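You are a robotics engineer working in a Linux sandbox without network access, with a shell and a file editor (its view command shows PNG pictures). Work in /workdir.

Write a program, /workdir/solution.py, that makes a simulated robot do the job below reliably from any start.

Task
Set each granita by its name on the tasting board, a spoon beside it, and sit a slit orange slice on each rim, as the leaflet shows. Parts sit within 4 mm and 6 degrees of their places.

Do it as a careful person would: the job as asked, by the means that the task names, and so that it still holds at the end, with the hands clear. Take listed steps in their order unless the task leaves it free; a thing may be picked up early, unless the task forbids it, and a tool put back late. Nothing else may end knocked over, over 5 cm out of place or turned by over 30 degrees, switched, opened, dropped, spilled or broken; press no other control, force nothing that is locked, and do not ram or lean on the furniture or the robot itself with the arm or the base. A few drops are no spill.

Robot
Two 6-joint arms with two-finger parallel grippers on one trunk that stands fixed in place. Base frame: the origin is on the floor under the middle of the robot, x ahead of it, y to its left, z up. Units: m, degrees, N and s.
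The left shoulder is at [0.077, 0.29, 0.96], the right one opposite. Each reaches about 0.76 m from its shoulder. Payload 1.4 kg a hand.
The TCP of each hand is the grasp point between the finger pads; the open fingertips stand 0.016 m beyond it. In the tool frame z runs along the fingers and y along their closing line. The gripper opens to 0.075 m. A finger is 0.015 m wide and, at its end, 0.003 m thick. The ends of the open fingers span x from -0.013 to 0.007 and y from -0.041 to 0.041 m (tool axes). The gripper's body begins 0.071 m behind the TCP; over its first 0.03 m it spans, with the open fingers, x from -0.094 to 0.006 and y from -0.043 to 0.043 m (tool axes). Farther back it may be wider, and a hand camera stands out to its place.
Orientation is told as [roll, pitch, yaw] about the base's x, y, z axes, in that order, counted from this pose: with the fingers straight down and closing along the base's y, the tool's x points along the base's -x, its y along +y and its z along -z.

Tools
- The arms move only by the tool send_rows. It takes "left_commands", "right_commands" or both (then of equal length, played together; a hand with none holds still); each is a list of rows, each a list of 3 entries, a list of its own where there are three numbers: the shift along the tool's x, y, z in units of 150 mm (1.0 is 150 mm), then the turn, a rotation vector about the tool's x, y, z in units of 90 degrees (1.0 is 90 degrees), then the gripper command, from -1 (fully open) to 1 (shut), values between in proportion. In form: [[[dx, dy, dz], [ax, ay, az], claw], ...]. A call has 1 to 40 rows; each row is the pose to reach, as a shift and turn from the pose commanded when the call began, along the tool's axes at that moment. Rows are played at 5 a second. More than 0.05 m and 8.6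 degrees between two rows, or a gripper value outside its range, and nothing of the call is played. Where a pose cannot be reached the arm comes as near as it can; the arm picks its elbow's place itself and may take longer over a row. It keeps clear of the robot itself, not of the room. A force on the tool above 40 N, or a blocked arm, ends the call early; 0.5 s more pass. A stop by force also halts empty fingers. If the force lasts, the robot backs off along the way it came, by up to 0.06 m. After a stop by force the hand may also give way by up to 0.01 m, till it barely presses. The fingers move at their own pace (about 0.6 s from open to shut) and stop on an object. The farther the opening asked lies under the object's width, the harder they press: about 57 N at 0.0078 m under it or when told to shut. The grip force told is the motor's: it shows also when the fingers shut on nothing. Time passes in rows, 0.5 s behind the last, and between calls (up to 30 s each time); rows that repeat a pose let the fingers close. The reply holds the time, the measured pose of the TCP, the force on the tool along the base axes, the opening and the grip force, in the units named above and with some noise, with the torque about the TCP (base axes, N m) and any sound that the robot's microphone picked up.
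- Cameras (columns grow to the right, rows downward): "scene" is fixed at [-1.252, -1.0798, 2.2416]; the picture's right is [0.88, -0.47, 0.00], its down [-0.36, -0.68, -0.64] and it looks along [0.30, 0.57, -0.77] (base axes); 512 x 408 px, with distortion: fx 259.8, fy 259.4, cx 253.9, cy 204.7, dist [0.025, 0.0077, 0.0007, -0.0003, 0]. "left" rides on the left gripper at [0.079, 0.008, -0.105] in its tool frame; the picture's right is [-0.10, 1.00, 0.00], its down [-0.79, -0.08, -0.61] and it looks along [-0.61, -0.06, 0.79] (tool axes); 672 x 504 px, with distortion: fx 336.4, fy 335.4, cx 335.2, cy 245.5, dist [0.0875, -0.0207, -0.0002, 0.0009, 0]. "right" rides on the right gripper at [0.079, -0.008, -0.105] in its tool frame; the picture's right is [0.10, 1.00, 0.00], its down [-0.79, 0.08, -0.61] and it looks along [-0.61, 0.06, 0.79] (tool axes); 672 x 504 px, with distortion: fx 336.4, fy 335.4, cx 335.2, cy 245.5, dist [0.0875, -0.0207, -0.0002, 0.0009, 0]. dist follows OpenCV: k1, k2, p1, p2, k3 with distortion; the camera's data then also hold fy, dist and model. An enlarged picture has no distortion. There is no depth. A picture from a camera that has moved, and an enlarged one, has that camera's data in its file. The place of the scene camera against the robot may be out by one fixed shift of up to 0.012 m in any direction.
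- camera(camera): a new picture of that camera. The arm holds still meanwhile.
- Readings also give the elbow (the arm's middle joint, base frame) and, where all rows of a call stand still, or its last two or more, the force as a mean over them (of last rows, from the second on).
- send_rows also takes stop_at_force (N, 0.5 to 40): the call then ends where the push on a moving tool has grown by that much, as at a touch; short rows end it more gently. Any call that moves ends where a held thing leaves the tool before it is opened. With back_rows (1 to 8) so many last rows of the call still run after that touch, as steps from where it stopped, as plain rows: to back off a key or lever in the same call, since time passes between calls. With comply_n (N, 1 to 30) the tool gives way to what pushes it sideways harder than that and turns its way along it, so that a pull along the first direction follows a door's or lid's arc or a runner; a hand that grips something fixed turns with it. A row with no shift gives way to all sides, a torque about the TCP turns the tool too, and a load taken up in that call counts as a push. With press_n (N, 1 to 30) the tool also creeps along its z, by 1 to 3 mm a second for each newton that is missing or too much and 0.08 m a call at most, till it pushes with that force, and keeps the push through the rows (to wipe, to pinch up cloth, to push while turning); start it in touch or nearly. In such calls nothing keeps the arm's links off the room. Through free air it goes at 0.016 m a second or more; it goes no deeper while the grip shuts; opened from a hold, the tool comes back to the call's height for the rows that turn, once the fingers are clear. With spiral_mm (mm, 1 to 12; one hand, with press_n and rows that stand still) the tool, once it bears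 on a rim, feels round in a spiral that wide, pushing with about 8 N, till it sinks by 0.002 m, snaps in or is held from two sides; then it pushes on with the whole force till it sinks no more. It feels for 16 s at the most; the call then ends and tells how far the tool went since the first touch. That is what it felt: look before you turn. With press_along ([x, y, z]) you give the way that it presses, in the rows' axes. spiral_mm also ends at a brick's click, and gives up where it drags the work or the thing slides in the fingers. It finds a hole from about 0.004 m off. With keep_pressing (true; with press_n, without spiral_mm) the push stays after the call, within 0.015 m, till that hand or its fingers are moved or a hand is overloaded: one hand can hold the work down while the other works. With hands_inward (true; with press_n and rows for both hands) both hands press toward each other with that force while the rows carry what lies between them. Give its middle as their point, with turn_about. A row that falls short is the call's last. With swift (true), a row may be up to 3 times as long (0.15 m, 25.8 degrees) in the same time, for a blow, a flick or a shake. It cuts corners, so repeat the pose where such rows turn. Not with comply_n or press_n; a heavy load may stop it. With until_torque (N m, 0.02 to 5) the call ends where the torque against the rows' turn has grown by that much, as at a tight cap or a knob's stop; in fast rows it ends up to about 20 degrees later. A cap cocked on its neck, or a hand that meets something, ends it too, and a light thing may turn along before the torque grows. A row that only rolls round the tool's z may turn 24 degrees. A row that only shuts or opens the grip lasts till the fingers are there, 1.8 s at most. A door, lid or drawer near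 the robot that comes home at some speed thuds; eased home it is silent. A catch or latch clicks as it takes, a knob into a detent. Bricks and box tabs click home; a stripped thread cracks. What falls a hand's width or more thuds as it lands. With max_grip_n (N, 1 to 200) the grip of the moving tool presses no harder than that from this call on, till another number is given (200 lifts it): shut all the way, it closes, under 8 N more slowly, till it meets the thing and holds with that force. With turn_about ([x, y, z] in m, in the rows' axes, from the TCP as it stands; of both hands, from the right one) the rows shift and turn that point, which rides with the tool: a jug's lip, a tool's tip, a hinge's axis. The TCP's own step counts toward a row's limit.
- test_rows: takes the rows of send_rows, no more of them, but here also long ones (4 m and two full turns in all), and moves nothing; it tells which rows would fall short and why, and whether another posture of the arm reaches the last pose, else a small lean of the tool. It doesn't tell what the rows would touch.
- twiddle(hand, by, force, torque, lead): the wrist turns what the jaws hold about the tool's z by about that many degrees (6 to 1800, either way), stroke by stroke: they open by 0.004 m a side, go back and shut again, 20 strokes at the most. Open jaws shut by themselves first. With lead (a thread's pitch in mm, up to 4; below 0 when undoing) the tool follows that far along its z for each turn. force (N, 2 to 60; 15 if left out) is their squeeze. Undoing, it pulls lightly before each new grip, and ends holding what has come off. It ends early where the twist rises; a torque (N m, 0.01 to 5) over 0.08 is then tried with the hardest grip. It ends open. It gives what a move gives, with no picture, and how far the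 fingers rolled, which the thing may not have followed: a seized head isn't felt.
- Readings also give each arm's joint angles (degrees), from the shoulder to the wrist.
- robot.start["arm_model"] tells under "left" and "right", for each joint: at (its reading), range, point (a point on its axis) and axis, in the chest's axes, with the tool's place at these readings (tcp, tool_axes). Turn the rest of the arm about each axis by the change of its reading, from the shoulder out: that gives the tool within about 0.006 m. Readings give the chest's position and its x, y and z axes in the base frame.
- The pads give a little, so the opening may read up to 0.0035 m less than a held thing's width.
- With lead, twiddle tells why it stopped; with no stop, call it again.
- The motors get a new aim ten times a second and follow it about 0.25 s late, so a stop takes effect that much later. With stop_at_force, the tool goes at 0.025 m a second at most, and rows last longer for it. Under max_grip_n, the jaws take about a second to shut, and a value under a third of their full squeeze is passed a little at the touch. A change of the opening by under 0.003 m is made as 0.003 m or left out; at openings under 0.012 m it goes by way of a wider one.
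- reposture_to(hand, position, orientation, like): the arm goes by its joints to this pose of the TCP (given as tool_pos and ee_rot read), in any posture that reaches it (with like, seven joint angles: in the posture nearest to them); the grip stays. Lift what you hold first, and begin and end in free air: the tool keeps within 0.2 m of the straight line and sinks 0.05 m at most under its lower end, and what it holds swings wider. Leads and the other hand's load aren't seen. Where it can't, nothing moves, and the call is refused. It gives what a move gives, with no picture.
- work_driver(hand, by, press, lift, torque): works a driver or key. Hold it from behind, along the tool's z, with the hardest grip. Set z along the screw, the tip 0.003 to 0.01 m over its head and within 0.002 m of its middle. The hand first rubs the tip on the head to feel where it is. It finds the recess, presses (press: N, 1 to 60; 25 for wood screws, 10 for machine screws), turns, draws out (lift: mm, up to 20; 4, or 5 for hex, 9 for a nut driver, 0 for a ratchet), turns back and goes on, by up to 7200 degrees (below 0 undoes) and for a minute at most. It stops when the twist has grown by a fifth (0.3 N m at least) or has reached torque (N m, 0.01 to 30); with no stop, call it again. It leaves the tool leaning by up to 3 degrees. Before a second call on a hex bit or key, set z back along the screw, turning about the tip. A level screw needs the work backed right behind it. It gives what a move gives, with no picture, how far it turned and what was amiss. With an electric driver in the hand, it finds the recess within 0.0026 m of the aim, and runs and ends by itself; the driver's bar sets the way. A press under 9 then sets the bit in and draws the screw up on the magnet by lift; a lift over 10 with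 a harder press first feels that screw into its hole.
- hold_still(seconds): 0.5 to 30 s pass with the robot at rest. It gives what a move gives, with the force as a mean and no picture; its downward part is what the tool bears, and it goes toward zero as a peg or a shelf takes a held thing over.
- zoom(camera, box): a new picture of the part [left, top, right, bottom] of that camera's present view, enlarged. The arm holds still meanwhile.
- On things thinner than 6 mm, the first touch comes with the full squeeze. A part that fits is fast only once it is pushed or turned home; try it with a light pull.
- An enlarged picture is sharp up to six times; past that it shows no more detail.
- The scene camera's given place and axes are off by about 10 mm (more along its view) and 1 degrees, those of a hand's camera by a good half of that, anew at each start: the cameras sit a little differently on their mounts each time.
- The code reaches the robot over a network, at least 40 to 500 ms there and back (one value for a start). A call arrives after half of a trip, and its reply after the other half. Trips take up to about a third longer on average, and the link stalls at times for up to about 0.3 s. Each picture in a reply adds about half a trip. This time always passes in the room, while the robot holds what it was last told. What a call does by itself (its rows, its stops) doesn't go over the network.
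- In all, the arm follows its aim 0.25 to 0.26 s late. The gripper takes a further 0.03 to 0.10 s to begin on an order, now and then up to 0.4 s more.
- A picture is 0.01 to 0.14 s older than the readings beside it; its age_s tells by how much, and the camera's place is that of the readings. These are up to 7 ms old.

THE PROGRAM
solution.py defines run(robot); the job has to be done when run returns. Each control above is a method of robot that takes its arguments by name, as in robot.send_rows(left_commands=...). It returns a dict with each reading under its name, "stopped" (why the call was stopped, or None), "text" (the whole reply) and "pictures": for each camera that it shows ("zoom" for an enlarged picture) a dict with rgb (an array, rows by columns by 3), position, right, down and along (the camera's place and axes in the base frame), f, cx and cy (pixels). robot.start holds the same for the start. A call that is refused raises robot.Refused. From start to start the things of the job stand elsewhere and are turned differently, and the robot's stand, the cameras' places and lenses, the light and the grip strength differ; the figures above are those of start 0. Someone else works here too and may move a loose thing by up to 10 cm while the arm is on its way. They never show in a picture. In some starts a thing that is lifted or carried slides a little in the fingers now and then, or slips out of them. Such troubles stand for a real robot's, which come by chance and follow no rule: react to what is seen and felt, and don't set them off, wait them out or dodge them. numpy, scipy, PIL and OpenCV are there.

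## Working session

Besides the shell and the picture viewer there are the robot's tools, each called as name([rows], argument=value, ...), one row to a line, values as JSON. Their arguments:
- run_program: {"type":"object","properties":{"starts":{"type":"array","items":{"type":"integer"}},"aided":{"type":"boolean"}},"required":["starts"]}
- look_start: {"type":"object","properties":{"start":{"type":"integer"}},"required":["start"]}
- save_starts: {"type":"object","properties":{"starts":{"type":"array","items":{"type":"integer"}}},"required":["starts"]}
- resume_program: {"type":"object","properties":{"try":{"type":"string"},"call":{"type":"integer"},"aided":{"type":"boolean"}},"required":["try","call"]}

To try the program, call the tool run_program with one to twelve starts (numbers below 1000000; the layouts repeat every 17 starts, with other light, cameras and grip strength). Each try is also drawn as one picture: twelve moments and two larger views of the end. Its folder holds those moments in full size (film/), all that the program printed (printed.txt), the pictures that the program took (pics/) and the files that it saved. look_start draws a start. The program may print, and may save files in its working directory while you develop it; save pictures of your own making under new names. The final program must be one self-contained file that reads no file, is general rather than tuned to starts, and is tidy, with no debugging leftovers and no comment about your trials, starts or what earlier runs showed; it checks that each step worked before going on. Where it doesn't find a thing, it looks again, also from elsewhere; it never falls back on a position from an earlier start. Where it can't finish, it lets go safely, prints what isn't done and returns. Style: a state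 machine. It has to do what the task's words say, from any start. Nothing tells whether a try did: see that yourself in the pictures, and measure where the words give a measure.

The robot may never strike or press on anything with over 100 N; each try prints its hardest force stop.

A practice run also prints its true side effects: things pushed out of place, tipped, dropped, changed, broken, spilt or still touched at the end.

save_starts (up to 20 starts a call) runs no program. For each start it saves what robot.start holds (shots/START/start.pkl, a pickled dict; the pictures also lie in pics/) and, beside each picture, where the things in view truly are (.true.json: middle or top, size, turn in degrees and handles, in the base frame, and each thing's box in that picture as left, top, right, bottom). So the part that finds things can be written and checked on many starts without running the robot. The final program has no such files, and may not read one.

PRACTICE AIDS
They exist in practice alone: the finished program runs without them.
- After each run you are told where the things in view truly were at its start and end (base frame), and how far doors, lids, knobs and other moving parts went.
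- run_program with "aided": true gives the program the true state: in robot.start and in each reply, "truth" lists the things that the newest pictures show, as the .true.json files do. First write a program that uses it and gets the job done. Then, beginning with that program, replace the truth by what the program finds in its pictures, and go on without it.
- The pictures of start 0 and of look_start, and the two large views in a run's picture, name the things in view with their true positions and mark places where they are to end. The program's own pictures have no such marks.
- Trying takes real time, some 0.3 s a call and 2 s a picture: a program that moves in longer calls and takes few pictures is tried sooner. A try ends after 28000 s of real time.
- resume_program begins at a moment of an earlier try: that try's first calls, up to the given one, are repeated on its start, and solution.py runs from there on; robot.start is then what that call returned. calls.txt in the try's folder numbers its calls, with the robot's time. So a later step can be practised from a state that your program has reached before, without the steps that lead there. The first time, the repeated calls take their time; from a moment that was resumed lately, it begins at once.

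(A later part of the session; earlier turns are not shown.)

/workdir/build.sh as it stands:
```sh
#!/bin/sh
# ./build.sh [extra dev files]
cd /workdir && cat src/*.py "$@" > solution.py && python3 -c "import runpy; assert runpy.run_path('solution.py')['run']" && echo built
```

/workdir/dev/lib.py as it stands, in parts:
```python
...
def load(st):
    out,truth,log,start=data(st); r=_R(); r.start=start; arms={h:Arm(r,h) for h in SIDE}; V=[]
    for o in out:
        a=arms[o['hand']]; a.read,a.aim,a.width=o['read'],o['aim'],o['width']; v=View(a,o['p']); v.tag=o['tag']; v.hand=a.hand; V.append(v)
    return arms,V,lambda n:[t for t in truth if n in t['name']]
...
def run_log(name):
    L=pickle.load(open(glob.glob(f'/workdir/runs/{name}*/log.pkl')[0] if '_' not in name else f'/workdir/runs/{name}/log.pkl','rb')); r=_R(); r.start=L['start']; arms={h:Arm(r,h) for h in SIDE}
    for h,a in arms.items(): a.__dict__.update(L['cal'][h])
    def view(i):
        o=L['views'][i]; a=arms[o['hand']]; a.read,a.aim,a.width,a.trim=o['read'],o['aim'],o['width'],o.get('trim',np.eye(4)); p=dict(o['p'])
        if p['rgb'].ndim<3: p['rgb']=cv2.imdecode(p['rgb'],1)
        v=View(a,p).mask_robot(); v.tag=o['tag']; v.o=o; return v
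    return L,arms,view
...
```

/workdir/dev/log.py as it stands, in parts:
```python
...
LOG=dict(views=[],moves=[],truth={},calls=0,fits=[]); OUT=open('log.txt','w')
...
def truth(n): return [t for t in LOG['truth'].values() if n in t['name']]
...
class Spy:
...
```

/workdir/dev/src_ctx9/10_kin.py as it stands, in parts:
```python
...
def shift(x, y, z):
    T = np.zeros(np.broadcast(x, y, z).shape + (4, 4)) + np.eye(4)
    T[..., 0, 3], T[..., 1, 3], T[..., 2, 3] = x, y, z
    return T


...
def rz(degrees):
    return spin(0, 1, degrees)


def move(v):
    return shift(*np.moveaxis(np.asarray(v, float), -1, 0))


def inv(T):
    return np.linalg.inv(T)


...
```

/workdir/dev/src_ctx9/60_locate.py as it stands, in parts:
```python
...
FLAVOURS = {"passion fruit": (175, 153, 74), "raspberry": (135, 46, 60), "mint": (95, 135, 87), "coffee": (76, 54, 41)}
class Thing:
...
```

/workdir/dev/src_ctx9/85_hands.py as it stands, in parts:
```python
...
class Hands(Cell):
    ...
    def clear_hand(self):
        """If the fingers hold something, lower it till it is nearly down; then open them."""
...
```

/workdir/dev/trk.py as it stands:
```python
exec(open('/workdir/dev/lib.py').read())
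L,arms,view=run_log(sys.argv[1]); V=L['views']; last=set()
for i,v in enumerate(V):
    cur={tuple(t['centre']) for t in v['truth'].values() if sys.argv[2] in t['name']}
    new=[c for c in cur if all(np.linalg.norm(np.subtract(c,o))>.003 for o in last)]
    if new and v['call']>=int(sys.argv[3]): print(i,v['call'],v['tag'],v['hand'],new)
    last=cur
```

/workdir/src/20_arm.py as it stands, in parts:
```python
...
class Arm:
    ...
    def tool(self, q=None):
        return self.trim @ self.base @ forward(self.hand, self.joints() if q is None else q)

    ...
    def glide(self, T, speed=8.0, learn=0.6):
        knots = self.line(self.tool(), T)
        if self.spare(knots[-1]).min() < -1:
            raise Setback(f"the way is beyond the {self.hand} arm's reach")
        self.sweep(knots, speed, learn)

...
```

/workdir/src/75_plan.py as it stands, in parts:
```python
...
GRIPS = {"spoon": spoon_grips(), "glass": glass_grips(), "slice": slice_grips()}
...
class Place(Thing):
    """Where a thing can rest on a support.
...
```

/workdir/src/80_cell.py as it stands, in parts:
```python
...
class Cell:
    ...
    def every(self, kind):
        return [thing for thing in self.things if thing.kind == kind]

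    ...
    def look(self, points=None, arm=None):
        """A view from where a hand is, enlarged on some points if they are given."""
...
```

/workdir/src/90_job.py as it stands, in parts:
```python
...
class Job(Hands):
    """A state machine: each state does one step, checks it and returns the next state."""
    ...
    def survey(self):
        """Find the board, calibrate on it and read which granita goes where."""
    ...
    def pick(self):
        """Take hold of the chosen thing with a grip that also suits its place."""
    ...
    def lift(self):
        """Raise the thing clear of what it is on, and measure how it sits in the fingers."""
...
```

View /workdir/runs/023_start76/film.png

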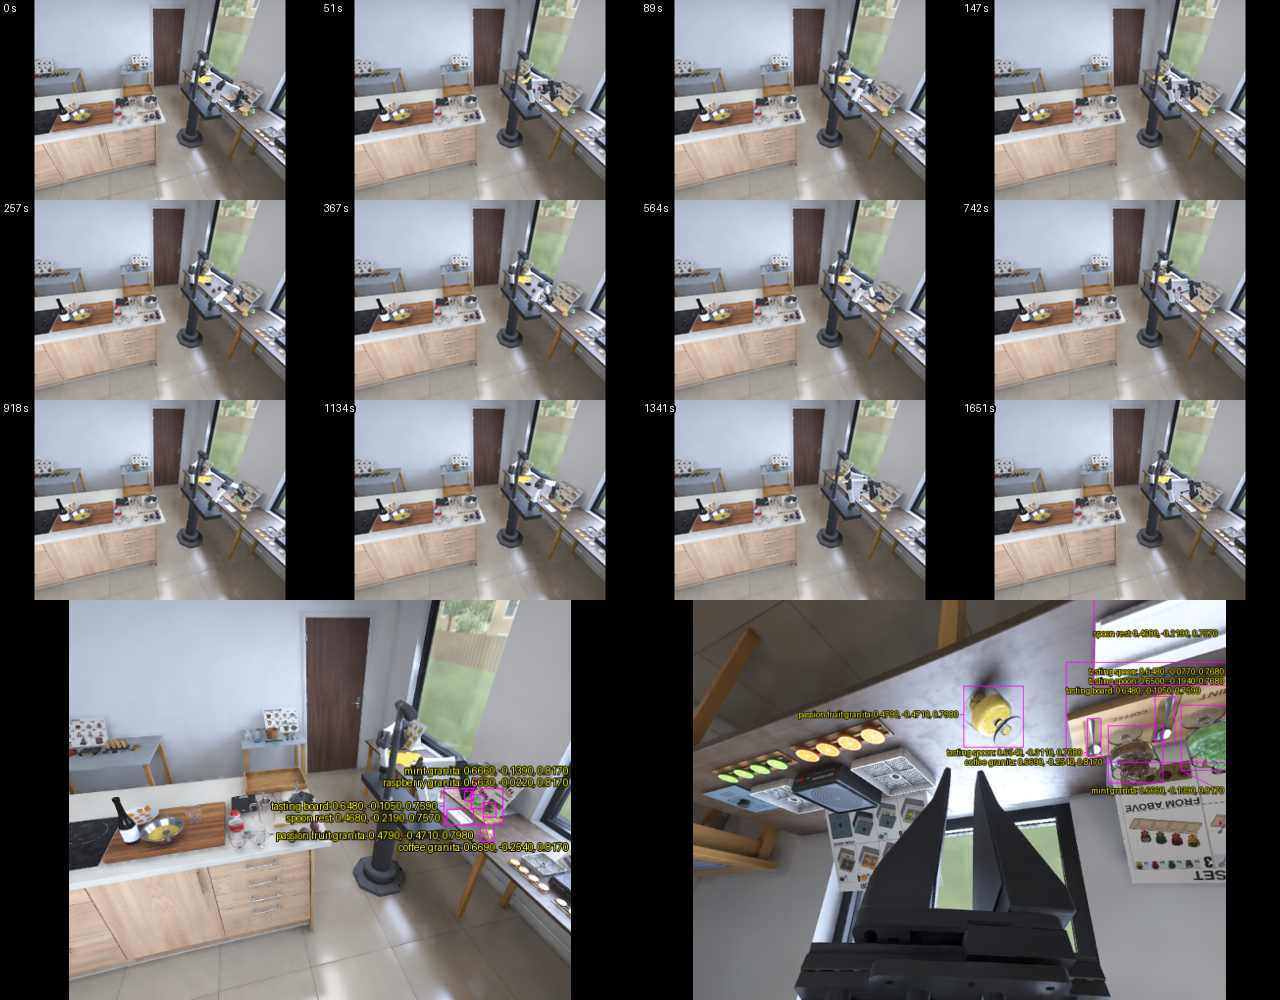

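```bash
cd /workdir && cat dev/t6.py; sed -n 284,292p runs/023_start76/calls.txt | cut -c1-300; python3 dev/trk.py 023_start76 'passion' 280; for f in runs/0[12]*/log.txt; do n=$(grep -c "held thing left" $f); if [ $n -gt 0 ]; then echo $f $(grep -B30 "held thing left" $f | grep -E "^\[[0-9]+\] (lift|transfer|put|pick|turn)" | tail -1) $(tail -1 $(dirname $f)/printed.txt | cut -c1-80); fi; done; ls runs | wc -l
```

```text
exec(open('/workdir/dev/lib.py').read())
np.set_printoptions(precision=1)
L,arms,view=run_log(sys.argv[1])
for m in L['moves']:
    if int(sys.argv[2])<=m['call']<=int(sys.argv[3]):
        h=m['hand']; F=lambda q:forward(h,q)
        print(m['call'],m['tag'][:5],h[0],'n%d'%m['n'],'q',m['after'][1:4],'dq',(m['goal']-m['before'])[1:4],'miss',gap(F(m['goal']),F(m['after']))[:3],'lead',(m['aim']-m['read'])[1:5],'%.0fmm'%np.linalg.norm(gap(F(m['read']),F(m['aim']))[:3]),'sag',m['sag'][1:4],'fr',m['friction'][1:4])
284 554.8 s send_rows
285 557.6 s send_rows
286 558.9 s send_rows
287 559.0 s zoom
288 562.4 s send_rows
289 564.0 s send_rows
290 566.1 s send_rows
291 568.5 s send_rows
292 569.3 s reposture_to
90 287 lift glass right [(0.519, -0.45, 0.831)]
91 294 take_stock glass right [(0.479, -0.471, 0.798)]
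runs/014_start17/log.txt [1791] pick slice the mint slice right Not done: the passion fruit slice, the raspberry slice, the mint slice, the coff
runs/016_start44/log.txt [1025] transfer glass CAPPED lift glass 5
runs/017_start57/log.txt [273] transfer glass Not done: the passion fruit slice, the mint slice, the coffee slice
runs/017_start61/log.txt [116] transfer spoon Not done: the passion fruit slice, the raspberry slice, the mint slice, the coff
runs/018_start66/log.txt [805] lift glass CAPPED push slice 11
runs/022_start78/log.txt [202] transfer spoon CAPPED take_stock spoon 2
runs/023_start100/log.txt [198] transfer spoon The tasting board is set.
runs/023_start76/log.txt [287] transfer glass Not done: the passion fruit glass, the passion fruit slice, the raspberry slice,
runs/023_start88/log.txt [197] lift spoon The tasting board is set.
90
```

```bash
cd /workdir && cat dev/lib.py; sed -n 1,75p src/40_shapes.py; cat > dev/t9.py <<'E'
exec(open('/workdir/dev/lib.py').read())
np.set_printoptions(precision=3,suppress=True)
L,arms,view=run_log(sys.argv[1]); a,b=int(sys.argv[2]),int(sys.argv[3])
for m in L['moves']:
    if a<=m['call']<=b:
        arm=arms[m['hand']]
        for k in('before','after'):
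            T=arm.tool(m[k]); print(m['call'],m['tag'],k,T[:3,3],'y',T[:3,1],'z',T[:3,2],m[k].round(0))
for v in L['views']:
    if a<=v['call']<=b+6:
        print(v['call'],[(t['centre'],t['yaw'],t['tilt'],t.get('size')) for t in v['truth'].values() if sys.argv[4] in t['name']])
E
python3 dev/t9.py 023_start76 285 290 passion
```

```text
import os;os.environ["OPENBLAS_NUM_THREADS"]="1"
import glob,pickle,json,sys,time
for _f in sorted(glob.glob('/workdir/src/*.py')): exec(compile(open(_f).read(),_f,'exec'))
np.set_printoptions(precision=2,suppress=True,linewidth=170)
STARTS=[1,2,3,5,6,7,9,10,11,12,14,15]
def data(st): return pickle.load(open(f'/workdir/runs/008_start{st}/log.pkl','rb'))
def grid(ims,cols,name='m.png',sc=1):
    ims=[cv2.resize(i,None,fx=sc,fy=sc,interpolation=cv2.INTER_AREA if sc<1 else cv2.INTER_CUBIC) for i in ims]
    H=max(i.shape[0] for i in ims);W=max(i.shape[1] for i in ims)
    ims=[np.pad(i if i.ndim==3 else np.dstack([i]*3),((0,H-i.shape[0]),(0,W-i.shape[1]),(0,0))) for i in ims]
    while len(ims)%cols: ims.append(ims[0]*0)
    cv2.imwrite('/workdir/'+name,np.vstack([np.hstack(ims[i:i+cols]) for i in range(0,len(ims),cols)])[:,:,::-1])

class _R: pass
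def load(st):
    out,truth,log,start=data(st); r=_R(); r.start=start; arms={h:Arm(r,h) for h in SIDE}; V=[]
    for o in out:
        a=arms[o['hand']]; a.read,a.aim,a.width=o['read'],o['aim'],o['width']; v=View(a,o['p']); v.tag=o['tag']; v.hand=a.hand; V.append(v)
    return arms,V,lambda n:[t for t in truth if n in t['name']]
def draw(v,shape,T,col=(0,255,0),im=None):
    im=v.picture['rgb'].copy() if im is None else im
    for k,L in shape(inv(T)[:3,3]):
        r=carry(T,L[:,0])
        for p,ok in zip(lens(v.picture,r),v.shows(r)): cv2.circle(im,tuple((p*16).astype(int).tolist()),14,col if ok else (0,0,255),-1,cv2.LINE_AA,4)
    return im

def loadc(st):
    arms,V,get=load(st); cal,B=pickle.load(open(f'/workdir/dev/c{st}.pkl','rb'))
    for h,a in arms.items(): a.__dict__.update(cal[h])
    for v in V: v.mask_robot()
    t=get('board')[0]; W=B@inv(move(t['centre'][:2]+[.768])@rz(t['yaw']))
    return arms,V,get,B,W
def run_log(name):
    L=pickle.load(open(glob.glob(f'/workdir/runs/{name}*/log.pkl')[0] if '_' not in name else f'/workdir/runs/{name}/log.pkl','rb')); r=_R(); r.start=L['start']; arms={h:Arm(r,h) for h in SIDE}
    for h,a in arms.items(): a.__dict__.update(L['cal'][h])
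    def view(i):
        o=L['views'][i]; a=arms[o['hand']]; a.read,a.aim,a.width,a.trim=o['read'],o['aim'],o['width'],o.get('trim',np.eye(4)); p=dict(o['p'])
        if p['rgb'].ndim<3: p['rgb']=cv2.imdecode(p['rgb'],1)
        v=View(a,p).mask_robot(); v.tag=o['tag']; v.o=o; return v
    return L,arms,view
def show(view,idx,cols=3,sc=.66):
    ims=[]
    for i in idx:
        v=view(i); im=np.ascontiguousarray(v.picture['rgb'][::-1,::-1]); cv2.putText(im,f'{i} {v.tag}',(5,22),0,.8,(0,255,255),2); ims.append(im)
    grid(ims,cols,sc=sc)
def tw(L,v):
    tb=[t for t in v.o['truth'].values() if 'tasting board' in t['name']][0]
    return L['board']@inv(move(tb['centre'][:2]+[.768])@rz(tb['yaw']))
def fitview(L,view,f,k=0):
    v=view(f['views'][k]); v.free=np.unpackbits(f['free'][k])[:v.free.size].reshape(v.free.shape); return v
def overlay(L,view,idx,cols=2,sc=1):
    ims=[]
    for i in idx:
        v=view(i); im=None
        for f in L['fits']:
            if i in f['views']: v=fitview(L,view,f,f['views'].index(i)); im=draw(v,EDGES[f['kind']],inv(v.camera())@f['pose'],im=im)
        im=np.ascontiguousarray((v.picture['rgb'] if im is None else im)[::-1,::-1]); cv2.putText(im,f'{i} {v.tag}',(5,22),0,.8,(0,255,255),2); ims.append(im)
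    grid(ims,cols,sc=sc); return ims
def tr(L,o,name,near):
    T=o['truth'].values(); b=[t for t in T if 'tasting board' in t['name']][0]; I=L['board']@inv(move(b['centre'][:2]+[.768])@rz(b['yaw']))
    return min([I@move(t['centre'])@rz(t['yaw']) for t in T if name in t['name']],key=lambda p:np.linalg.norm(p[:3,3]-near))


# ---------------------------------------------------------------- shapes, in mm

TABLE = 0.75
BOARD_TOP = TABLE + 0.018
BEAM_TOP = floor_grid((-0.11, 0.18), (-0.435, 0.44), 0.867, 0.029).reshape(-1, 3)
FINGER_FACE, FINGER_END, END_WIDTH = 6.3, 14, 10.8    # the fingers' side toward the camera, and their flat end
FINGER_BACK = [(FINGER_FACE, y, z) for y, z in ((3.06, 11.8), (5.05, 0.5), (7.44, -12.9), (15.46, -32), (24.8, -54.6))]
FINGER_EDGE = [(-8.9, -0.1, 8.9), (-14.8, -0.14, 2.75), (-26.85, 0.5, -11.1), (-49.8, 2.12, -36.1)]
FINGER_TIP = [(FINGER_FACE, 1.4, FINGER_END), (FINGER_FACE, 2.3, FINGER_END)]


def hand_pieces(width):
    """Convex pieces of the gripper, as the hand's own camera sees it."""
    tip = FINGER_TIP + FINGER_BACK[:3] + FINGER_EDGE + [(FINGER_FACE - x, 0, FINGER_END) for x in (0, END_WIDTH)]
    root = FINGER_BACK[2:] + FINGER_EDGE[2:] + [(FINGER_FACE, 0, -13), (FINGER_FACE, 30, -67), (-80, 2, -68)]
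    pieces = [(np.array(part) * MM + [0, width / 2, 0]) * [1, side, 1] for part in (tip, root) for side in (1, -1)]
    return pieces + [np.array([(10, y, z) for y in (-50, 0, 50) for z in (-59, -85)]) * MM]


def open_fingers(eye):
    one = np.vstack([strokes(FINGER_BACK, 2), strokes(FINGER_EDGE, 3), strokes(FINGER_TIP, 0.3)]) + [0, OPEN / 2, 0]
    return [("hand", np.vstack([one, one * [1, -1, 1]]))]


PITCH, HOLLOW = 116, 4
RECESS, RECESS_RADIUS = (-198, 18), 29
SLOT, SLOT_SIZE = (-142, 0), (29, 126.8)
BOARD_CORNERS = np.array([(-245, -75, 0), (245, -75, 0), (245, 75, 0), (-245, 75, 0)])


def board_sides(eye):
    """The board's upper edges, and for each whether the side below it faces the eye."""
    for a, b in zip(BOARD_CORNERS, np.roll(BOARD_CORNERS, -1, axis=0)):
        yield strokes([a, b], 9), np.cross(b - a, UP) @ (eye / MM - a) > 0


def board_outline(eye):
    return [("wood", np.vstack([edge - facing * 0.018 * UP for edge, facing in board_sides(eye)]))]


def hollow_rims():
    """Strokes round the recesses and slots, anticlockwise."""
    lines, (w, h) = [], np.array(SLOT_SIZE) / 2
    for k in range(4):
        x, y = SLOT[0] + k * PITCH, SLOT[1]
        lines.append(circle(RECESS_RADIUS, 0, 24, (RECESS[0] + k * PITCH, RECESS[1])))
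        for s in (1, -1):
            lines += [strokes([(x + s * w, y - s * (h - 7), 0), (x + s * w, y + s * (h - 7), 0)], 12),
                      strokes([(x + s * 9, y + s * h, 0), (x - s * 9, y + s * h, 0)], 6)]
    return np.vstack(lines)


def board_edges(eye):
    rims = hollow_rims()
    inward = unit(np.cross(UP, rims[:, 1] - rims[:, 0]))
    walls = np.sum(inward * unit(eye - rims[:, 0]), axis=1) > 0.3
    lines = [rims[walls], rims[walls] - HOLLOW * MM * UP, rims[~walls][::2]]
    for edge, facing in board_sides(eye):
        lines += [edge] + [edge[::2] - 0.018 * UP] * int(facing)
    return [("edge", np.vstack(lines))]


# The spoon lies on z = 0 with its bowl toward +x: place, half width and height of its edge.
SPOON = np.array([(-59.3, 0, 1.5), (-57.5, 3.8, 1.9), (-53, 5.2, 2), (-45, 4.9, 3.1), (-30, 3.8, 4.7), (-15, 2.6, 6.1),
                  (0, 1.8, 7.2), (10, 1.8, 7.3), (17, 1.9, 5.6), (21, 3.6, 4.1), (25, 8.4, 4.3), (31, 11.7, 5.3),
                  (38, 12.3, 6.7), (46, 11, 7.2), (53, 8.1, 7.2), (57.5, 4, 7.2), (58.9, 0, 7.4)])


def spoon_edges(eye):
    return [("edge", strokes(np.vstack([SPOON * [1, -1, 1], SPOON[-2::-1]]), 2.5))]


def rounded(lines, radius, eye):
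285 lift glass before [ 0.529 -0.416  0.836] y [ 0.285  0.956 -0.065] z [ 0.864 -0.286 -0.414] [-12.  30. 132. -47.  -6.   1.]
285 lift glass after [ 0.527 -0.415  0.862] y [ 0.284  0.957 -0.066] z [ 0.861 -0.285 -0.421] [-12.  24. 131. -40.  -6.   1.]
286 lift glass before [ 0.527 -0.415  0.862] y [ 0.284  0.957 -0.066] z [ 0.861 -0.285 -0.421] [-12.  24. 131. -40.  -6.   1.]
286 lift glass after [ 0.528 -0.416  0.864] y [ 0.282  0.957 -0.071] z [ 0.865 -0.286 -0.413] [-12.  24. 131. -41.  -6.   2.]
290 recover glass before [ 0.578 -0.309  0.891] y [-0.002  0.997 -0.074] z [ 0.928 -0.026 -0.371] [ -0.  26. 123. -37.  -1.   4.]
290 recover glass after [ 0.577 -0.307  0.902] y [-0.002  0.997 -0.072] z [ 0.928 -0.025 -0.372] [ -0.  24. 123. -34.  -1.   4.]
287 [([0.519, -0.45, 0.831], 7.0, 1, [0.076, 0.076, 0.107])]
294 [([0.479, -0.471, 0.798], -93.0, 147, [0.076, 0.076, 0.107])]
296 [([0.479, -0.471, 0.798], -93.0, 147, [0.076, 0.076, 0.107])]
```

```bash
cd /workdir && for r in 016_start44 017_start57 018_start66; do echo == $r; grep "held thing left" -B9 -A6 runs/$r/log.txt | cut -c1-200; ls runs/$r; done
```

```text
== 016_start44
[430] choose spoon
   inspect spoon [96, 97] m0.84 s1.00 [-0.3  0.7  1.1  0.9  0.3  0.1] [ 216.1 -193.7    0.2] yaw81.0 tilt1.1 | true [ 216. -194.    0.] y81 t2
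[435] pick spoon the coffee spoon right
      ~ grasp [-0.7  0.1 -1.2] > [-0.7  0.1 -1.2] [-0.   0.1  0.1] 0
   grasp spoon [98] m0.86 s0.91 [-0.1 -0.7  0.2  0.   0.  -0.1] [ 216.8 -193.9    0.4] yaw81.0 tilt1.1 | true [ 216. -194.    0.] y81 t2
      ~ grasp [-0.1 -1.5 -1.7] > [-0.  -0.2  0.2] [0.3 0.3 0.2] 1
      ~ grasp [ 0.5 -0.1  0.3] > [ 0.5 -0.1  0.3] [0.2 0.1 0. ] 0
   grip w3.9 f24.1
[444] lift spoon
!!! Setback('the right arm was stopped: stopped in row 7 (right hand): the held thing left the tool; the commanded pose is now the measured one')
[445] recover spoon
      ~ let_go [-0.5  0.2  0.2] > [-0.5  0.2  0.2] [-0.1  0.2  0. ] 0
[448] take_stock spoon
   fitted board [100, 111] m0.81 s0.61 [-0.1 -0.9 -2.  -0.3 -0.2  0. ] 
    find glass coffee 0.58 [-356.5  -93.2   36. ] yaw91.7 tilt0.3 | true [-356.  -93.   35.] y93 t0
    find glass passion fruit 0.57 [ 453.9 -188.3   36.1] yaw91.7 tilt0.7 | true [ 452. -191.   35.] y140 t0
--
      ~ grasp [ 0.2  1.5 -0.7] > [ 0.1 -0.2 -0.4] [-0.4  0.2 -0. ] 1
   grasp glass [203] m0.54 s0.78 [ 1.5 -1.3  0.6 -0.1 -0.3  0. ] [ 454.4 -188.8   38.4] yaw67.7 tilt0.6 | true [ 452. -192.   35.] y120 t0
      ~ grasp [-1.4 -0.1 -0.7] > [-1.4 -0.1 -0.7] [ 0.3  0.2 -0.2] 0
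      ~ grasp [-0.6 -0.8 -0.3] > [-0.1  0.4 -0.3] [ 0.  -0.2 -0. ] 5
   grip w3.5 f29.5
[1023] lift glass
      ~ lift [ 0.1  1.8 -2.1] > [ 0.1  1.8 -2.1] [0.2 0.2 0.1] 0
   look_in_hand glass [204] m0.58 s0.83 [ 4.5  0.   0.7  0.7 -1.1  0. ] [ 454.5 -185.3   63.5] yaw67.7 tilt1.4 | true [ 456. -188.   59.] y112 t0
[1025] transfer glass
!!! Setback('the right arm was stopped: stopped in row 9 (right hand): the held thing left the tool; the commanded pose is now the measured one')
[1026] recover glass
      ~ let_go [-1.  -1.3 -5.5] > [-0.4 -0.8  0.2] [-0.1  0.1  0.1] 1
[1030] take_stock glass
   fitted board [209, 217, 210, 211] m0.78 s0.72 [-0.7 -1.   0.3 -0.1 -0.2 -0.2] 
    find glass raspberry 0.56 [-349.6    7.    35.6] yaw91.7 tilt0.4 | true [-349.    8.   35.] y-6 t0
    find glass mint 0.47 [322.3  45.8  33.1] yaw91.7 tilt0.9 | true [323.  41.  35.] y83 t0
calls.txt
film
film.png
log.pkl
log.txt
pics
printed.txt
solution.py
== 017_start57
   reach_for glass [76] m0.64 s0.47 [-1.3 -0.3 -0.2 -0.1  0.3 -0. ] [ 293.5 -192.6   35. ] yaw73.0 tilt0.2 | true [ 292.7 -192.1   35. ] y-35 t0
      ~ reach_for [-1.3 -1.  -1.9] > [-1.3 -0.9 -1.8] [-0.2  0.2 -0.1] 1
      ~ reach_for [0.7 0.9 0.3] > [ 0.6 -0.1  0.1] [ 0.1 -0.   0. ] 1
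   grip w3.9 f27.7
[271] lift glass
      ~ lift [-0.4  0.5 -1.7] > [-0.4  0.5 -1.7] [-0.   0.1  0. ] 0
   look_in_hand glass [77] m0.58 s0.51 [ 0.9 -0.3  0.5 -0.6 -0.9 -0. ] [ 293.1 -191.9   59.8] yaw73.0 tilt1.0 | true [ 292.7 -192.1   60. ] y-34 t0
   look_in_hand glass [77] m0.61 s0.51 [ 2.2 -0.7  1.4 -1.2 -2.8  0. ] [ 292.8 -192.4   60.7] yaw73.0 tilt3.0 | true [ 292.7 -192.1   60. ] y-34 t0
[273] transfer glass
!!! Setback('the right arm was stopped: stopped in row 7 (right hand): the held thing left the tool; the commanded pose is now the measured one')
[274] recover glass
      ~ let_go [-1.6 -0.3 -3.5] > [1.4 0.4 1.5] [ 0.1 -0.9  0.1] 1
[278] take_stock glass
   fitted board [87, 82, 83, 78] m0.80 s0.66 [-0.1  0.1  0.1  0.   0.   0. ] 
    find glass passion fruit 0.66 [ 262.6 -153.5   34.3] yaw89.0 tilt0.3 | true [ 262.3 -154.6   35. ] y-47 t0
    find glass raspberry 0.56 [-417.7   52.6   32.9] yaw89.0 tilt0.3 | true [-415.2   50.3   35. ] y168 t0
calls.txt
film
film.png
log.pkl
log.txt
pics
printed.txt
solution.py
== 018_start66
   inspect glass [158, 159] m0.64 s1.00 [ 2.5  0.   0.1 -0.4 -0.5 -0. ] [343.9  76.2  36.2] yaw91.0 tilt0.1 | true [342.7  77.   35. ] y128 t0
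   inspect glass [160, 161] m0.68 s0.94 [ 0.5  0.2  0.4 -0.1 -0.2  0. ] [ 337.3 -174.7   35.3] yaw91.0 tilt0.1 | true [ 338.1 -172.1   35. ] y11 t0
[511] pick glass the mint glass right
      ~ reach_for [-1.3 -0.4 -2.7] > [-1.3 -0.4 -2.7] [-0.1  0.3 -0.1] 0
   reach_for glass [162] m0.63 s0.54 [-1.2 -0.7 -0.5 -0.1  0.2  0. ] [ 338.  -175.6   34.8] yaw91.0 tilt0.1 | true [ 338.1 -172.1   35. ] y11 t0
      ~ reach_for [-1.2 -0.4 -1.2] > [-1.2 -0.4 -1.2] [0.  0.2 0. ] 0
      ~ reach_for [-0.9  0.4 -0.5] > [-0.9  0.4 -0.5] [-0.1  0.1  0.1] 0
   grip w3.5 f29.3
[519] lift glass
!!! Setback('the right arm was stopped in row 8 (right hand): the held thing left the tool; the commanded pose is now the measured one')
[520] recover glass
      ~ let_go [0.5 0.4 0.5] > [0.5 0.4 0.5] [-0.1 -0.2  0. ] 0
[523] take_stock glass
   fitted board [173, 176, 169, 164] m0.77 s0.73 [-0.3  0.4  0.2  0.2 -0.1  0.1] 
    find glass passion fruit 0.65 [ 326.4 -178.1   34.3] yaw91.0 tilt0.2 | true [ 327.1 -176.3   35. ] y10 t0
    find glass coffee 0.60 [-265.6 -219.2   34.5] yaw91.0 tilt0.4 | true [-261.2 -221.6   35. ] y52 t0
--
[784] choose glass
   inspect glass [225, 226] m0.70 s0.97 [ 0.2 -1.  -0.1 -0.   0.  -0. ] [-377.4  -82.9   34.9] yaw91.0 tilt0.2 | true [-375.6  -85.6   35. ] y-23 t0
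[791] pick glass the raspberry glass left
      ~ reach_for [-1.2 -1.9 -3.7] > [-0.5  0.9  0.5] [ 0.4 -0.1  0.3] 1
   reach_for glass [227] m0.70 s0.57 [-0.3  1.9  0.5  0.1  0.2  0. ] [-379.1  -83.    35.4] yaw91.0 tilt0.4 | true [-375.6  -85.6   35. ] y-23 t0
      ~ reach_for [ 0.2  0.3 -0.1] > [ 0.2  0.3 -0.1] [-0.  -0.1  0.3] 0
      ~ reach_for [-1.7 -0.1 -2.3] > [ 0.9  0.7 -0.2] [-0.1 -0.1 -0.1] 5
   grip w3.5 f30.3
[805] lift glass
!!! Setback('the left arm was stopped in row 9 (left hand): the held thing left the tool; the commanded pose is now the measured one')
[806] recover glass
      ~ let_go [ 0.5 -0.3  0.1] > [ 0.5 -0.3  0.1] [-0.1 -0.2  0. ] 0
[809] take_stock glass
   MOVED raspberry granita [-67.   2.   0.]
   fitted board [231, 233, 230, 235] m0.65 s0.72 [-0.4  0.8  0.2  0.4 -0.2 -0. ] 
    find glass raspberry 0.62 [-343.9 -145.8   34.9] yaw91.0 tilt0.4 | true [-341.5 -148.    35. ] y-28 t0
calls.txt
film
film.png
log.pkl
log.txt
pics
printed.txt
solution.py
```

```bash
cd /workdir && cp -r src dev/src_ctx10 && cat > dev/res.py <<'E'


def restore(robot,name,call):
    """dev: rebuild a Job at a call of an earlier aided run (call must be a picture)."""
    global JOB
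    L=pickle.load(open(f'/workdir/runs/{name}/log.pkl','rb')); now=robot.start
    robot=Spy(robot); robot.start=L['start']; JOB=c=Job(robot)
    v=[v for v in L['views'] if v['call']<=call][-1]; LOG['truth']=dict(v['truth'])
    for a in c.arms:
        a.__dict__.update(L['cal'][a.hand]); m=[m for m in L['moves'] if m['call']<=call and m['hand']==a.hand][-1]
        a.read,a.aim,a.sag,a.friction,a.way=(m[k].copy() for k in('read','aim','sag','friction','way')); a.opening=a.width=[w for w in L['views'] if w['call']<=call and w['hand']==a.hand][-1]['width']
        if a.hand==v['hand']: c.arm=a
    c.board=Thing('board',L['board']); c.find_board=lambda l:[]; globals()['read_names']=lambda b,v:list(FLAVOURS); c.survey()
    b=truth('tasting board')[0]; W=L['board']@inv(move(b['centre'][:2]+[.768])@rz(b['yaw']))
    for t in truth('granita'): c.things.append(Thing('glass',W@move(t['centre'])@shift(0,0,-.053),t['name'][:-8]))
    for t in truth('spoon rest'): c.things.append(Thing('rest',W@move(t['centre'])@shift(0,0,-.007)@rz(t['yaw'])))
    for t in truth('garnish rail'): c.things.append(Thing('rail',W@move(t['centre'])@shift(0,0,-.017)@rz(t['yaw'])))
    for p in c.places:
        if p.kind=='spoon': c.done[p]=Thing('spoon',p.pose); c.things.append(c.done[p])
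    return c
E
cat > dev/x1.py <<'E'


def run(robot):
    c=restore(robot,'023_start76',272)
    g=GRIPS['glass']; tilt=np.degrees(np.arccos(-g.poses[:,2,2]))
    GRIPS['glass']=g._replace(costs=np.abs(tilt-TILT)*2,lift=LIFT)
    c.thing=[t for t in c.every('glass') if t.flavour=='passion fruit'][0]
    c.place=Place('glass',Thing('table',np.eye(4)),c.thing.pose)
    c.pick()
    try:
        c.lift(); a=c.arm
        for d in (1,-1,1,-1):
            a.glide(shift(*(d*np.array(WAY)),0)@a.tool(),SPEED)
    except Setback as e: print(e)
    a=c.arm; print('hand',(a.tool()@c.hold)[:3,3].round(3)*1000,'y',a.tool()[:3,1],a.width)
    c.look(); print([(t['centre'],t['tilt']) for t in truth('passion')])
    c.clear_hand(); c.look(); print([(t['centre'],t['tilt']) for t in truth('passion')])
TILT,LIFT,SPEED,WAY=65,.035,20,(0,.1)
E
./build.sh dev/log.py dev/res.py dev/x1.py; grep -n "FLAVOURS =" -A2 src/*.py | head
```

```text
built
src/60_locate.py:9:FLAVOURS = {"passion fruit": (175, 153, 74), "raspberry": (135, 46, 60), "mint": (95, 135, 87), "coffee": (76, 54, 41)}
src/60_locate.py-10-
src/60_locate.py-11-
```

resume_program(try="023_start76", call=272, aided=true)

```text
start 76: the program ran to its end; ended at 567 s after 19 calls; force stops 0; side effects: none; picture: runs/024_start76/film.png
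truly, at the start (base frame, m): tasting board middle [0.648, -0.105, 0.759], turned -89.0 degrees; tasting spoon middle [0.469, -0.159, 0.768], turned 179.0 degrees; passion fruit granita middle [0.52, -0.45, 0.803], turned 9.0 degrees; slit orange slice middle [0.521, 0.097, 0.781], turned 54.0 degrees; tasting spoon middle [0.469, -0.199, 0.768], turned 179.0 degrees; raspberry granita middle [0.606, 0.283, 0.803], turned 49.0 degrees; slit orange slice middle [0.5, 0.068, 0.781], turned 54.0 degrees; tasting spoon middle [0.468, -0.239, 0.768], turned 179.0 degrees; mint granita middle [0.657, -0.427, 0.803], turned -83.0 degrees; slit orange slice middle [0.478, 0.039, 0.781], turned 54.0 degrees; tasting spoon middle [0.467, -0.279, 0.768], turned 179.0 degrees; coffee granita middle [0.46, 0.234, 0.803], turned 125.0 degrees; slit orange slice middle [0.457, 0.01, 0.781], turned 54.0 degrees; label middle [0.53, 0.575, 0.826], turned -90.0 degrees; spoon rest middle [0.468, -0.219, 0.757], turned -91.0 degrees; label feeder middle [0.557, 0.575, 0.787], turned -90.0 degrees
truly, at the end (base frame, m): tasting board middle [0.648, -0.105, 0.759], turned -89.0 degrees; passion fruit granita middle [0.507, -0.427, 0.803], turned 5.0 degrees; slit orange slice middle [0.521, 0.097, 0.781], turned 54.0 degrees; tasting spoon middle [0.654, -0.311, 0.768], turned -179.0 degrees; raspberry granita middle [0.606, 0.283, 0.803], turned 49.0 degrees; slit orange slice middle [0.5, 0.068, 0.781], turned 54.0 degrees; mint granita middle [0.657, -0.427, 0.803], turned -83.0 degrees; slit orange slice middle [0.478, 0.039, 0.781], turned 54.0 degrees; coffee granita middle [0.46, 0.234, 0.803], turned 125.0 degrees; slit orange slice middle [0.457, 0.01, 0.781], turned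 54.0 degrees; spoon rest middle [0.468, -0.219, 0.757], turned -91.0 degrees; orange slice middle [0.47, -0.732, 0.767], turned -90.0 degrees; label middle [0.53, 0.575, 0.826], turned -90.0 degrees; orange slice middle [0.47, -0.797, 0.767], turned -50.0 degrees; drying tray middle [0.62, -0.785, 0.765], turned -90.0 degrees
truly, parts that move: gift box right inner wall turns from 90 (shut) to 0 (open) degrees: -0 at the start, -0 to -0 on the way, -0 at the end
the right arm was stopped in row 9 (right hand): the held thing left the tool; the commanded pose is now the measured one
hand [ 539. -357.  801.] y [0.4 0.9 0.1] 0.0
[([0.507, -0.427, 0.803], 0)]
[([0.507, -0.427, 0.803], 0)]
```

```bash
cd /workdir && sed -i '$d' dev/x1.py && cat >> dev/x1.py <<'E'
_V=open('/workdir/dev/variants.txt').read().split('\n'); open('/workdir/dev/variants.txt','w').write('\n'.join(_V[1:])); print(_V[0])
TILT,LIFT,SPEED,WAY=eval(_V[0])
E
cat build.sh; cat src/*.py dev/log.py dev/res.py dev/x1.py > solution.py; printf '65,.029,20,(0.04,.09)\n35,.029,20,(0.04,.09)\n65,.016,20,(0.03,.05)\n35,.016,20,(0.03,.05)\n' > dev/variants.txt
```

```text
#!/bin/sh
# ./build.sh [extra dev files]
cd /workdir && cat src/*.py "$@" > solution.py && python3 -c "import runpy; assert runpy.run_path('solution.py')['run']" && echo built
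```

resume_program(try="023_start76", call=272, aided=true)

```text
start 76: the program ran to its end; ended at 582 s after 27 calls; force stops 0; side effects: none; picture: runs/025_start76/film.png
truly, at the start (base frame, m): tasting board middle [0.648, -0.105, 0.759], turned -89.0 degrees; tasting spoon middle [0.469, -0.159, 0.768], turned 179.0 degrees; passion fruit granita middle [0.52, -0.45, 0.803], turned 9.0 degrees; slit orange slice middle [0.521, 0.097, 0.781], turned 54.0 degrees; tasting spoon middle [0.469, -0.199, 0.768], turned 179.0 degrees; raspberry granita middle [0.606, 0.283, 0.803], turned 49.0 degrees; slit orange slice middle [0.5, 0.068, 0.781], turned 54.0 degrees; tasting spoon middle [0.468, -0.239, 0.768], turned 179.0 degrees; mint granita middle [0.657, -0.427, 0.803], turned -83.0 degrees; slit orange slice middle [0.478, 0.039, 0.781], turned 54.0 degrees; tasting spoon middle [0.467, -0.279, 0.768], turned 179.0 degrees; coffee granita middle [0.46, 0.234, 0.803], turned 125.0 degrees; slit orange slice middle [0.457, 0.01, 0.781], turned 54.0 degrees; label middle [0.53, 0.575, 0.826], turned -90.0 degrees; spoon rest middle [0.468, -0.219, 0.757], turned -91.0 degrees; label feeder middle [0.557, 0.575, 0.787], turned -90.0 degrees
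truly, at the end (base frame, m): tasting board middle [0.648, -0.105, 0.759], turned -89.0 degrees; passion fruit granita middle [0.515, -0.448, 0.803], turned 10.0 degrees; tasting spoon middle [0.654, -0.311, 0.768], turned -179.0 degrees; raspberry granita middle [0.606, 0.283, 0.803], turned 49.0 degrees; mint granita middle [0.657, -0.427, 0.803], turned -83.0 degrees; coffee granita middle [0.46, 0.234, 0.803], turned 125.0 degrees; orange slice middle [0.47, -0.732, 0.767], turned -90.0 degrees; spoon rest middle [0.468, -0.219, 0.757], turned -91.0 degrees; orange slice middle [0.47, -0.797, 0.767], turned -50.0 degrees; drying tray middle [0.62, -0.785, 0.765], turned -90.0 degrees; draining rack middle [0.47, -0.83, 0.757], turned -90.0 degrees; orange slice middle [0.47, -0.862, 0.767], turned -10.0 degrees; label middle [0.53, 0.575, 0.826], turned -90.0 degrees
65,.029,20,(0.04,.09)
hand [ 520. -450.  769.] y [0.4 0.9 0.1] 0.0035
[([0.515, -0.449, 0.822], 2)]
[([0.515, -0.448, 0.803], 0)]
```

resume_program(try="023_start76", call=272, aided=true)

```text
start 76: the program ran to its end; ended at 575 s after 24 calls; force stops 0; side effects: none; picture: runs/026_start76/film.png
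truly, at the start (base frame, m): tasting board middle [0.648, -0.105, 0.759], turned -89.0 degrees; tasting spoon middle [0.469, -0.159, 0.768], turned 179.0 degrees; passion fruit granita middle [0.52, -0.45, 0.803], turned 9.0 degrees; slit orange slice middle [0.521, 0.097, 0.781], turned 54.0 degrees; tasting spoon middle [0.469, -0.199, 0.768], turned 179.0 degrees; raspberry granita middle [0.606, 0.283, 0.803], turned 49.0 degrees; slit orange slice middle [0.5, 0.068, 0.781], turned 54.0 degrees; tasting spoon middle [0.468, -0.239, 0.768], turned 179.0 degrees; mint granita middle [0.657, -0.427, 0.803], turned -83.0 degrees; slit orange slice middle [0.478, 0.039, 0.781], turned 54.0 degrees; tasting spoon middle [0.467, -0.279, 0.768], turned 179.0 degrees; coffee granita middle [0.46, 0.234, 0.803], turned 125.0 degrees; slit orange slice middle [0.457, 0.01, 0.781], turned 54.0 degrees; label middle [0.53, 0.575, 0.826], turned -90.0 degrees; spoon rest middle [0.468, -0.219, 0.757], turned -91.0 degrees; label feeder middle [0.557, 0.575, 0.787], turned -90.0 degrees
truly, at the end (base frame, m): tasting board middle [0.648, -0.105, 0.759], turned -89.0 degrees; passion fruit granita middle [0.516, -0.45, 0.803], turned 12.0 degrees; tasting spoon middle [0.654, -0.311, 0.768], turned -179.0 degrees; raspberry granita middle [0.606, 0.283, 0.803], turned 49.0 degrees; mint granita middle [0.657, -0.427, 0.803], turned -83.0 degrees; coffee granita middle [0.46, 0.234, 0.803], turned 125.0 degrees; orange slice middle [0.47, -0.732, 0.767], turned -90.0 degrees; spoon rest middle [0.468, -0.219, 0.757], turned -91.0 degrees; orange slice middle [0.47, -0.797, 0.767], turned -50.0 degrees; drying tray middle [0.62, -0.785, 0.765], turned -90.0 degrees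; draining rack middle [0.47, -0.83, 0.757], turned -90.0 degrees; orange slice middle [0.47, -0.862, 0.767], turned -10.0 degrees; label middle [0.53, 0.575, 0.826], turned -90.0 degrees
35,.029,20,(0.04,.09)
hand [ 521. -454.  771.] y [0.4 0.9 0.1] 0.003
[([0.516, -0.45, 0.824], 2)]
[([0.516, -0.45, 0.803], 0)]
```

resume_program(try="023_start76", call=272, aided=true)

```text
start 76: the program ran to its end; ended at 571 s after 21 calls; force stops 0; side effects: none; picture: runs/027_start76/film.png
truly, at the start (base frame, m): tasting board middle [0.648, -0.105, 0.759], turned -89.0 degrees; tasting spoon middle [0.469, -0.159, 0.768], turned 179.0 degrees; passion fruit granita middle [0.52, -0.45, 0.803], turned 9.0 degrees; slit orange slice middle [0.521, 0.097, 0.781], turned 54.0 degrees; tasting spoon middle [0.469, -0.199, 0.768], turned 179.0 degrees; raspberry granita middle [0.606, 0.283, 0.803], turned 49.0 degrees; slit orange slice middle [0.5, 0.068, 0.781], turned 54.0 degrees; tasting spoon middle [0.468, -0.239, 0.768], turned 179.0 degrees; mint granita middle [0.657, -0.427, 0.803], turned -83.0 degrees; slit orange slice middle [0.478, 0.039, 0.781], turned 54.0 degrees; tasting spoon middle [0.467, -0.279, 0.768], turned 179.0 degrees; coffee granita middle [0.46, 0.234, 0.803], turned 125.0 degrees; slit orange slice middle [0.457, 0.01, 0.781], turned 54.0 degrees; label middle [0.53, 0.575, 0.826], turned -90.0 degrees; spoon rest middle [0.468, -0.219, 0.757], turned -91.0 degrees; label feeder middle [0.557, 0.575, 0.787], turned -90.0 degrees
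truly, at the end (base frame, m): tasting board middle [0.648, -0.105, 0.759], turned -89.0 degrees; passion fruit granita middle [0.516, -0.45, 0.803], turned 9.0 degrees; tasting spoon middle [0.654, -0.311, 0.768], turned -179.0 degrees; raspberry granita middle [0.606, 0.283, 0.803], turned 49.0 degrees; mint granita middle [0.657, -0.427, 0.803], turned -83.0 degrees; coffee granita middle [0.46, 0.234, 0.803], turned 125.0 degrees; orange slice middle [0.47, -0.732, 0.767], turned -90.0 degrees; spoon rest middle [0.468, -0.219, 0.757], turned -91.0 degrees; orange slice middle [0.47, -0.797, 0.767], turned -50.0 degrees; drying tray middle [0.62, -0.785, 0.765], turned -90.0 degrees; draining rack middle [0.47, -0.83, 0.757], turned -90.0 degrees; orange slice middle [0.47, -0.862, 0.767], turned -10.0 degrees; label middle [0.53, 0.575, 0.826], turned -90.0 degrees
65,.016,20,(0.03,.05)
hand [ 521. -450.  759.] y [0.4 0.9 0.1] 0.004
[([0.515, -0.45, 0.812], 1)]
[([0.516, -0.45, 0.803], 0)]
```

```bash
cd /workdir && sed -i 's/lift=LIFT)/lift=LIFT,force=FORCE)/; s/^TILT,LIFT,SPEED,WAY=/TILT,FORCE,LIFT,SPEED,WAY=/' dev/x1.py && cat src/*.py dev/log.py dev/res.py dev/x1.py > solution.py; printf '62,30,.047,20,(0.0,.03)\n62,15,.047,20,(0.0,.03)\n35,30,.047,20,(0.0,.03)\n35,15,.047,20,(0.0,.03)\n' > dev/variants.txt; python3 dev/trk.py 016_start44 passion 1020 | head -5
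```

```text
204 1025 lift glass right [(0.504, -0.444, 0.827)]
205 1032 take_stock glass right [(0.623, -0.358, 0.785)]
```

resume_program(try="023_start76", call=272, aided=true)

```text
start 76: the program ran to its end; ended at 573 s after 22 calls; force stops 0; side effects: none; picture: runs/028_start76/film.png
truly, at the start (base frame, m): tasting board middle [0.648, -0.105, 0.759], turned -89.0 degrees; tasting spoon middle [0.469, -0.159, 0.768], turned 179.0 degrees; passion fruit granita middle [0.52, -0.45, 0.803], turned 9.0 degrees; slit orange slice middle [0.521, 0.097, 0.781], turned 54.0 degrees; tasting spoon middle [0.469, -0.199, 0.768], turned 179.0 degrees; raspberry granita middle [0.606, 0.283, 0.803], turned 49.0 degrees; slit orange slice middle [0.5, 0.068, 0.781], turned 54.0 degrees; tasting spoon middle [0.468, -0.239, 0.768], turned 179.0 degrees; mint granita middle [0.657, -0.427, 0.803], turned -83.0 degrees; slit orange slice middle [0.478, 0.039, 0.781], turned 54.0 degrees; tasting spoon middle [0.467, -0.279, 0.768], turned 179.0 degrees; coffee granita middle [0.46, 0.234, 0.803], turned 125.0 degrees; slit orange slice middle [0.457, 0.01, 0.781], turned 54.0 degrees; label middle [0.53, 0.575, 0.826], turned -90.0 degrees; spoon rest middle [0.468, -0.219, 0.757], turned -91.0 degrees; label feeder middle [0.557, 0.575, 0.787], turned -90.0 degrees
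truly, at the end (base frame, m): tasting board middle [0.648, -0.105, 0.759], turned -89.0 degrees; passion fruit granita middle [0.522, -0.448, 0.803], turned 8.0 degrees; tasting spoon middle [0.654, -0.311, 0.768], turned -179.0 degrees; raspberry granita middle [0.606, 0.283, 0.803], turned 49.0 degrees; mint granita middle [0.657, -0.427, 0.803], turned -83.0 degrees; coffee granita middle [0.46, 0.234, 0.803], turned 125.0 degrees; orange slice middle [0.47, -0.732, 0.767], turned -90.0 degrees; spoon rest middle [0.468, -0.219, 0.757], turned -91.0 degrees; orange slice middle [0.47, -0.797, 0.767], turned -50.0 degrees; drying tray middle [0.62, -0.785, 0.765], turned -90.0 degrees; draining rack middle [0.47, -0.83, 0.757], turned -90.0 degrees; orange slice middle [0.47, -0.862, 0.767], turned -10.0 degrees; label middle [0.53, 0.575, 0.826], turned -90.0 degrees
62,30,.047,20,(0.0,.03)
hand [ 526. -449.  796.] y [0.4 0.9 0.1] 0.0035
[([0.521, -0.447, 0.849], 0)]
[([0.522, -0.448, 0.803], 0)]
```

resume_program(try="023_start76", call=272, aided=true)

```text
start 76: the program ran to its end; ended at 573 s after 22 calls; force stops 0; side effects: none; picture: runs/029_start76/film.png
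truly, at the start (base frame, m): tasting board middle [0.648, -0.105, 0.759], turned -89.0 degrees; tasting spoon middle [0.469, -0.159, 0.768], turned 179.0 degrees; passion fruit granita middle [0.52, -0.45, 0.803], turned 9.0 degrees; slit orange slice middle [0.521, 0.097, 0.781], turned 54.0 degrees; tasting spoon middle [0.469, -0.199, 0.768], turned 179.0 degrees; raspberry granita middle [0.606, 0.283, 0.803], turned 49.0 degrees; slit orange slice middle [0.5, 0.068, 0.781], turned 54.0 degrees; tasting spoon middle [0.468, -0.239, 0.768], turned 179.0 degrees; mint granita middle [0.657, -0.427, 0.803], turned -83.0 degrees; slit orange slice middle [0.478, 0.039, 0.781], turned 54.0 degrees; tasting spoon middle [0.467, -0.279, 0.768], turned 179.0 degrees; coffee granita middle [0.46, 0.234, 0.803], turned 125.0 degrees; slit orange slice middle [0.457, 0.01, 0.781], turned 54.0 degrees; label middle [0.53, 0.575, 0.826], turned -90.0 degrees; spoon rest middle [0.468, -0.219, 0.757], turned -91.0 degrees; label feeder middle [0.557, 0.575, 0.787], turned -90.0 degrees
truly, at the end (base frame, m): tasting board middle [0.648, -0.105, 0.759], turned -89.0 degrees; passion fruit granita middle [0.523, -0.449, 0.803], turned 7.0 degrees; tasting spoon middle [0.654, -0.311, 0.768], turned -179.0 degrees; raspberry granita middle [0.606, 0.283, 0.803], turned 49.0 degrees; mint granita middle [0.657, -0.427, 0.803], turned -83.0 degrees; coffee granita middle [0.46, 0.234, 0.803], turned 125.0 degrees; orange slice middle [0.47, -0.732, 0.767], turned -90.0 degrees; spoon rest middle [0.468, -0.219, 0.757], turned -91.0 degrees; orange slice middle [0.47, -0.797, 0.767], turned -50.0 degrees; drying tray middle [0.62, -0.785, 0.765], turned -90.0 degrees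; draining rack middle [0.47, -0.83, 0.757], turned -90.0 degrees; orange slice middle [0.47, -0.862, 0.767], turned -10.0 degrees; label middle [0.53, 0.575, 0.826], turned -90.0 degrees
62,15,.047,20,(0.0,.03)
hand [ 527. -451.  796.] y [0.4 0.9 0.1] 0.0043
[([0.522, -0.449, 0.849], 1)]
[([0.523, -0.449, 0.803], 0)]
```

resume_program(try="023_start76", call=272, aided=true)

```text
start 76: the program ran to its end; ended at 574 s after 23 calls; force stops 0; side effects: none; picture: runs/030_start76/film.png
truly, at the start (base frame, m): tasting board middle [0.648, -0.105, 0.759], turned -89.0 degrees; tasting spoon middle [0.469, -0.159, 0.768], turned 179.0 degrees; passion fruit granita middle [0.52, -0.45, 0.803], turned 9.0 degrees; slit orange slice middle [0.521, 0.097, 0.781], turned 54.0 degrees; tasting spoon middle [0.469, -0.199, 0.768], turned 179.0 degrees; raspberry granita middle [0.606, 0.283, 0.803], turned 49.0 degrees; slit orange slice middle [0.5, 0.068, 0.781], turned 54.0 degrees; tasting spoon middle [0.468, -0.239, 0.768], turned 179.0 degrees; mint granita middle [0.657, -0.427, 0.803], turned -83.0 degrees; slit orange slice middle [0.478, 0.039, 0.781], turned 54.0 degrees; tasting spoon middle [0.467, -0.279, 0.768], turned 179.0 degrees; coffee granita middle [0.46, 0.234, 0.803], turned 125.0 degrees; slit orange slice middle [0.457, 0.01, 0.781], turned 54.0 degrees; label middle [0.53, 0.575, 0.826], turned -90.0 degrees; spoon rest middle [0.468, -0.219, 0.757], turned -91.0 degrees; label feeder middle [0.557, 0.575, 0.787], turned -90.0 degrees
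truly, at the end (base frame, m): tasting board middle [0.648, -0.105, 0.759], turned -89.0 degrees; passion fruit granita middle [0.518, -0.448, 0.803], turned 12.0 degrees; tasting spoon middle [0.654, -0.311, 0.768], turned -179.0 degrees; raspberry granita middle [0.606, 0.283, 0.803], turned 49.0 degrees; mint granita middle [0.657, -0.427, 0.803], turned -83.0 degrees; coffee granita middle [0.46, 0.234, 0.803], turned 125.0 degrees; orange slice middle [0.47, -0.732, 0.767], turned -90.0 degrees; spoon rest middle [0.468, -0.219, 0.757], turned -91.0 degrees; orange slice middle [0.47, -0.797, 0.767], turned -50.0 degrees; drying tray middle [0.62, -0.785, 0.765], turned -90.0 degrees; draining rack middle [0.47, -0.83, 0.757], turned -90.0 degrees; orange slice middle [0.47, -0.862, 0.767], turned -10.0 degrees; label middle [0.53, 0.575, 0.826], turned -90.0 degrees
35,30,.047,20,(0.0,.03)
hand [ 522. -450.  795.] y [0.4 0.9 0.1] 0.003
[([0.518, -0.446, 0.849], 2)]
[([0.518, -0.448, 0.803], 0)]
```

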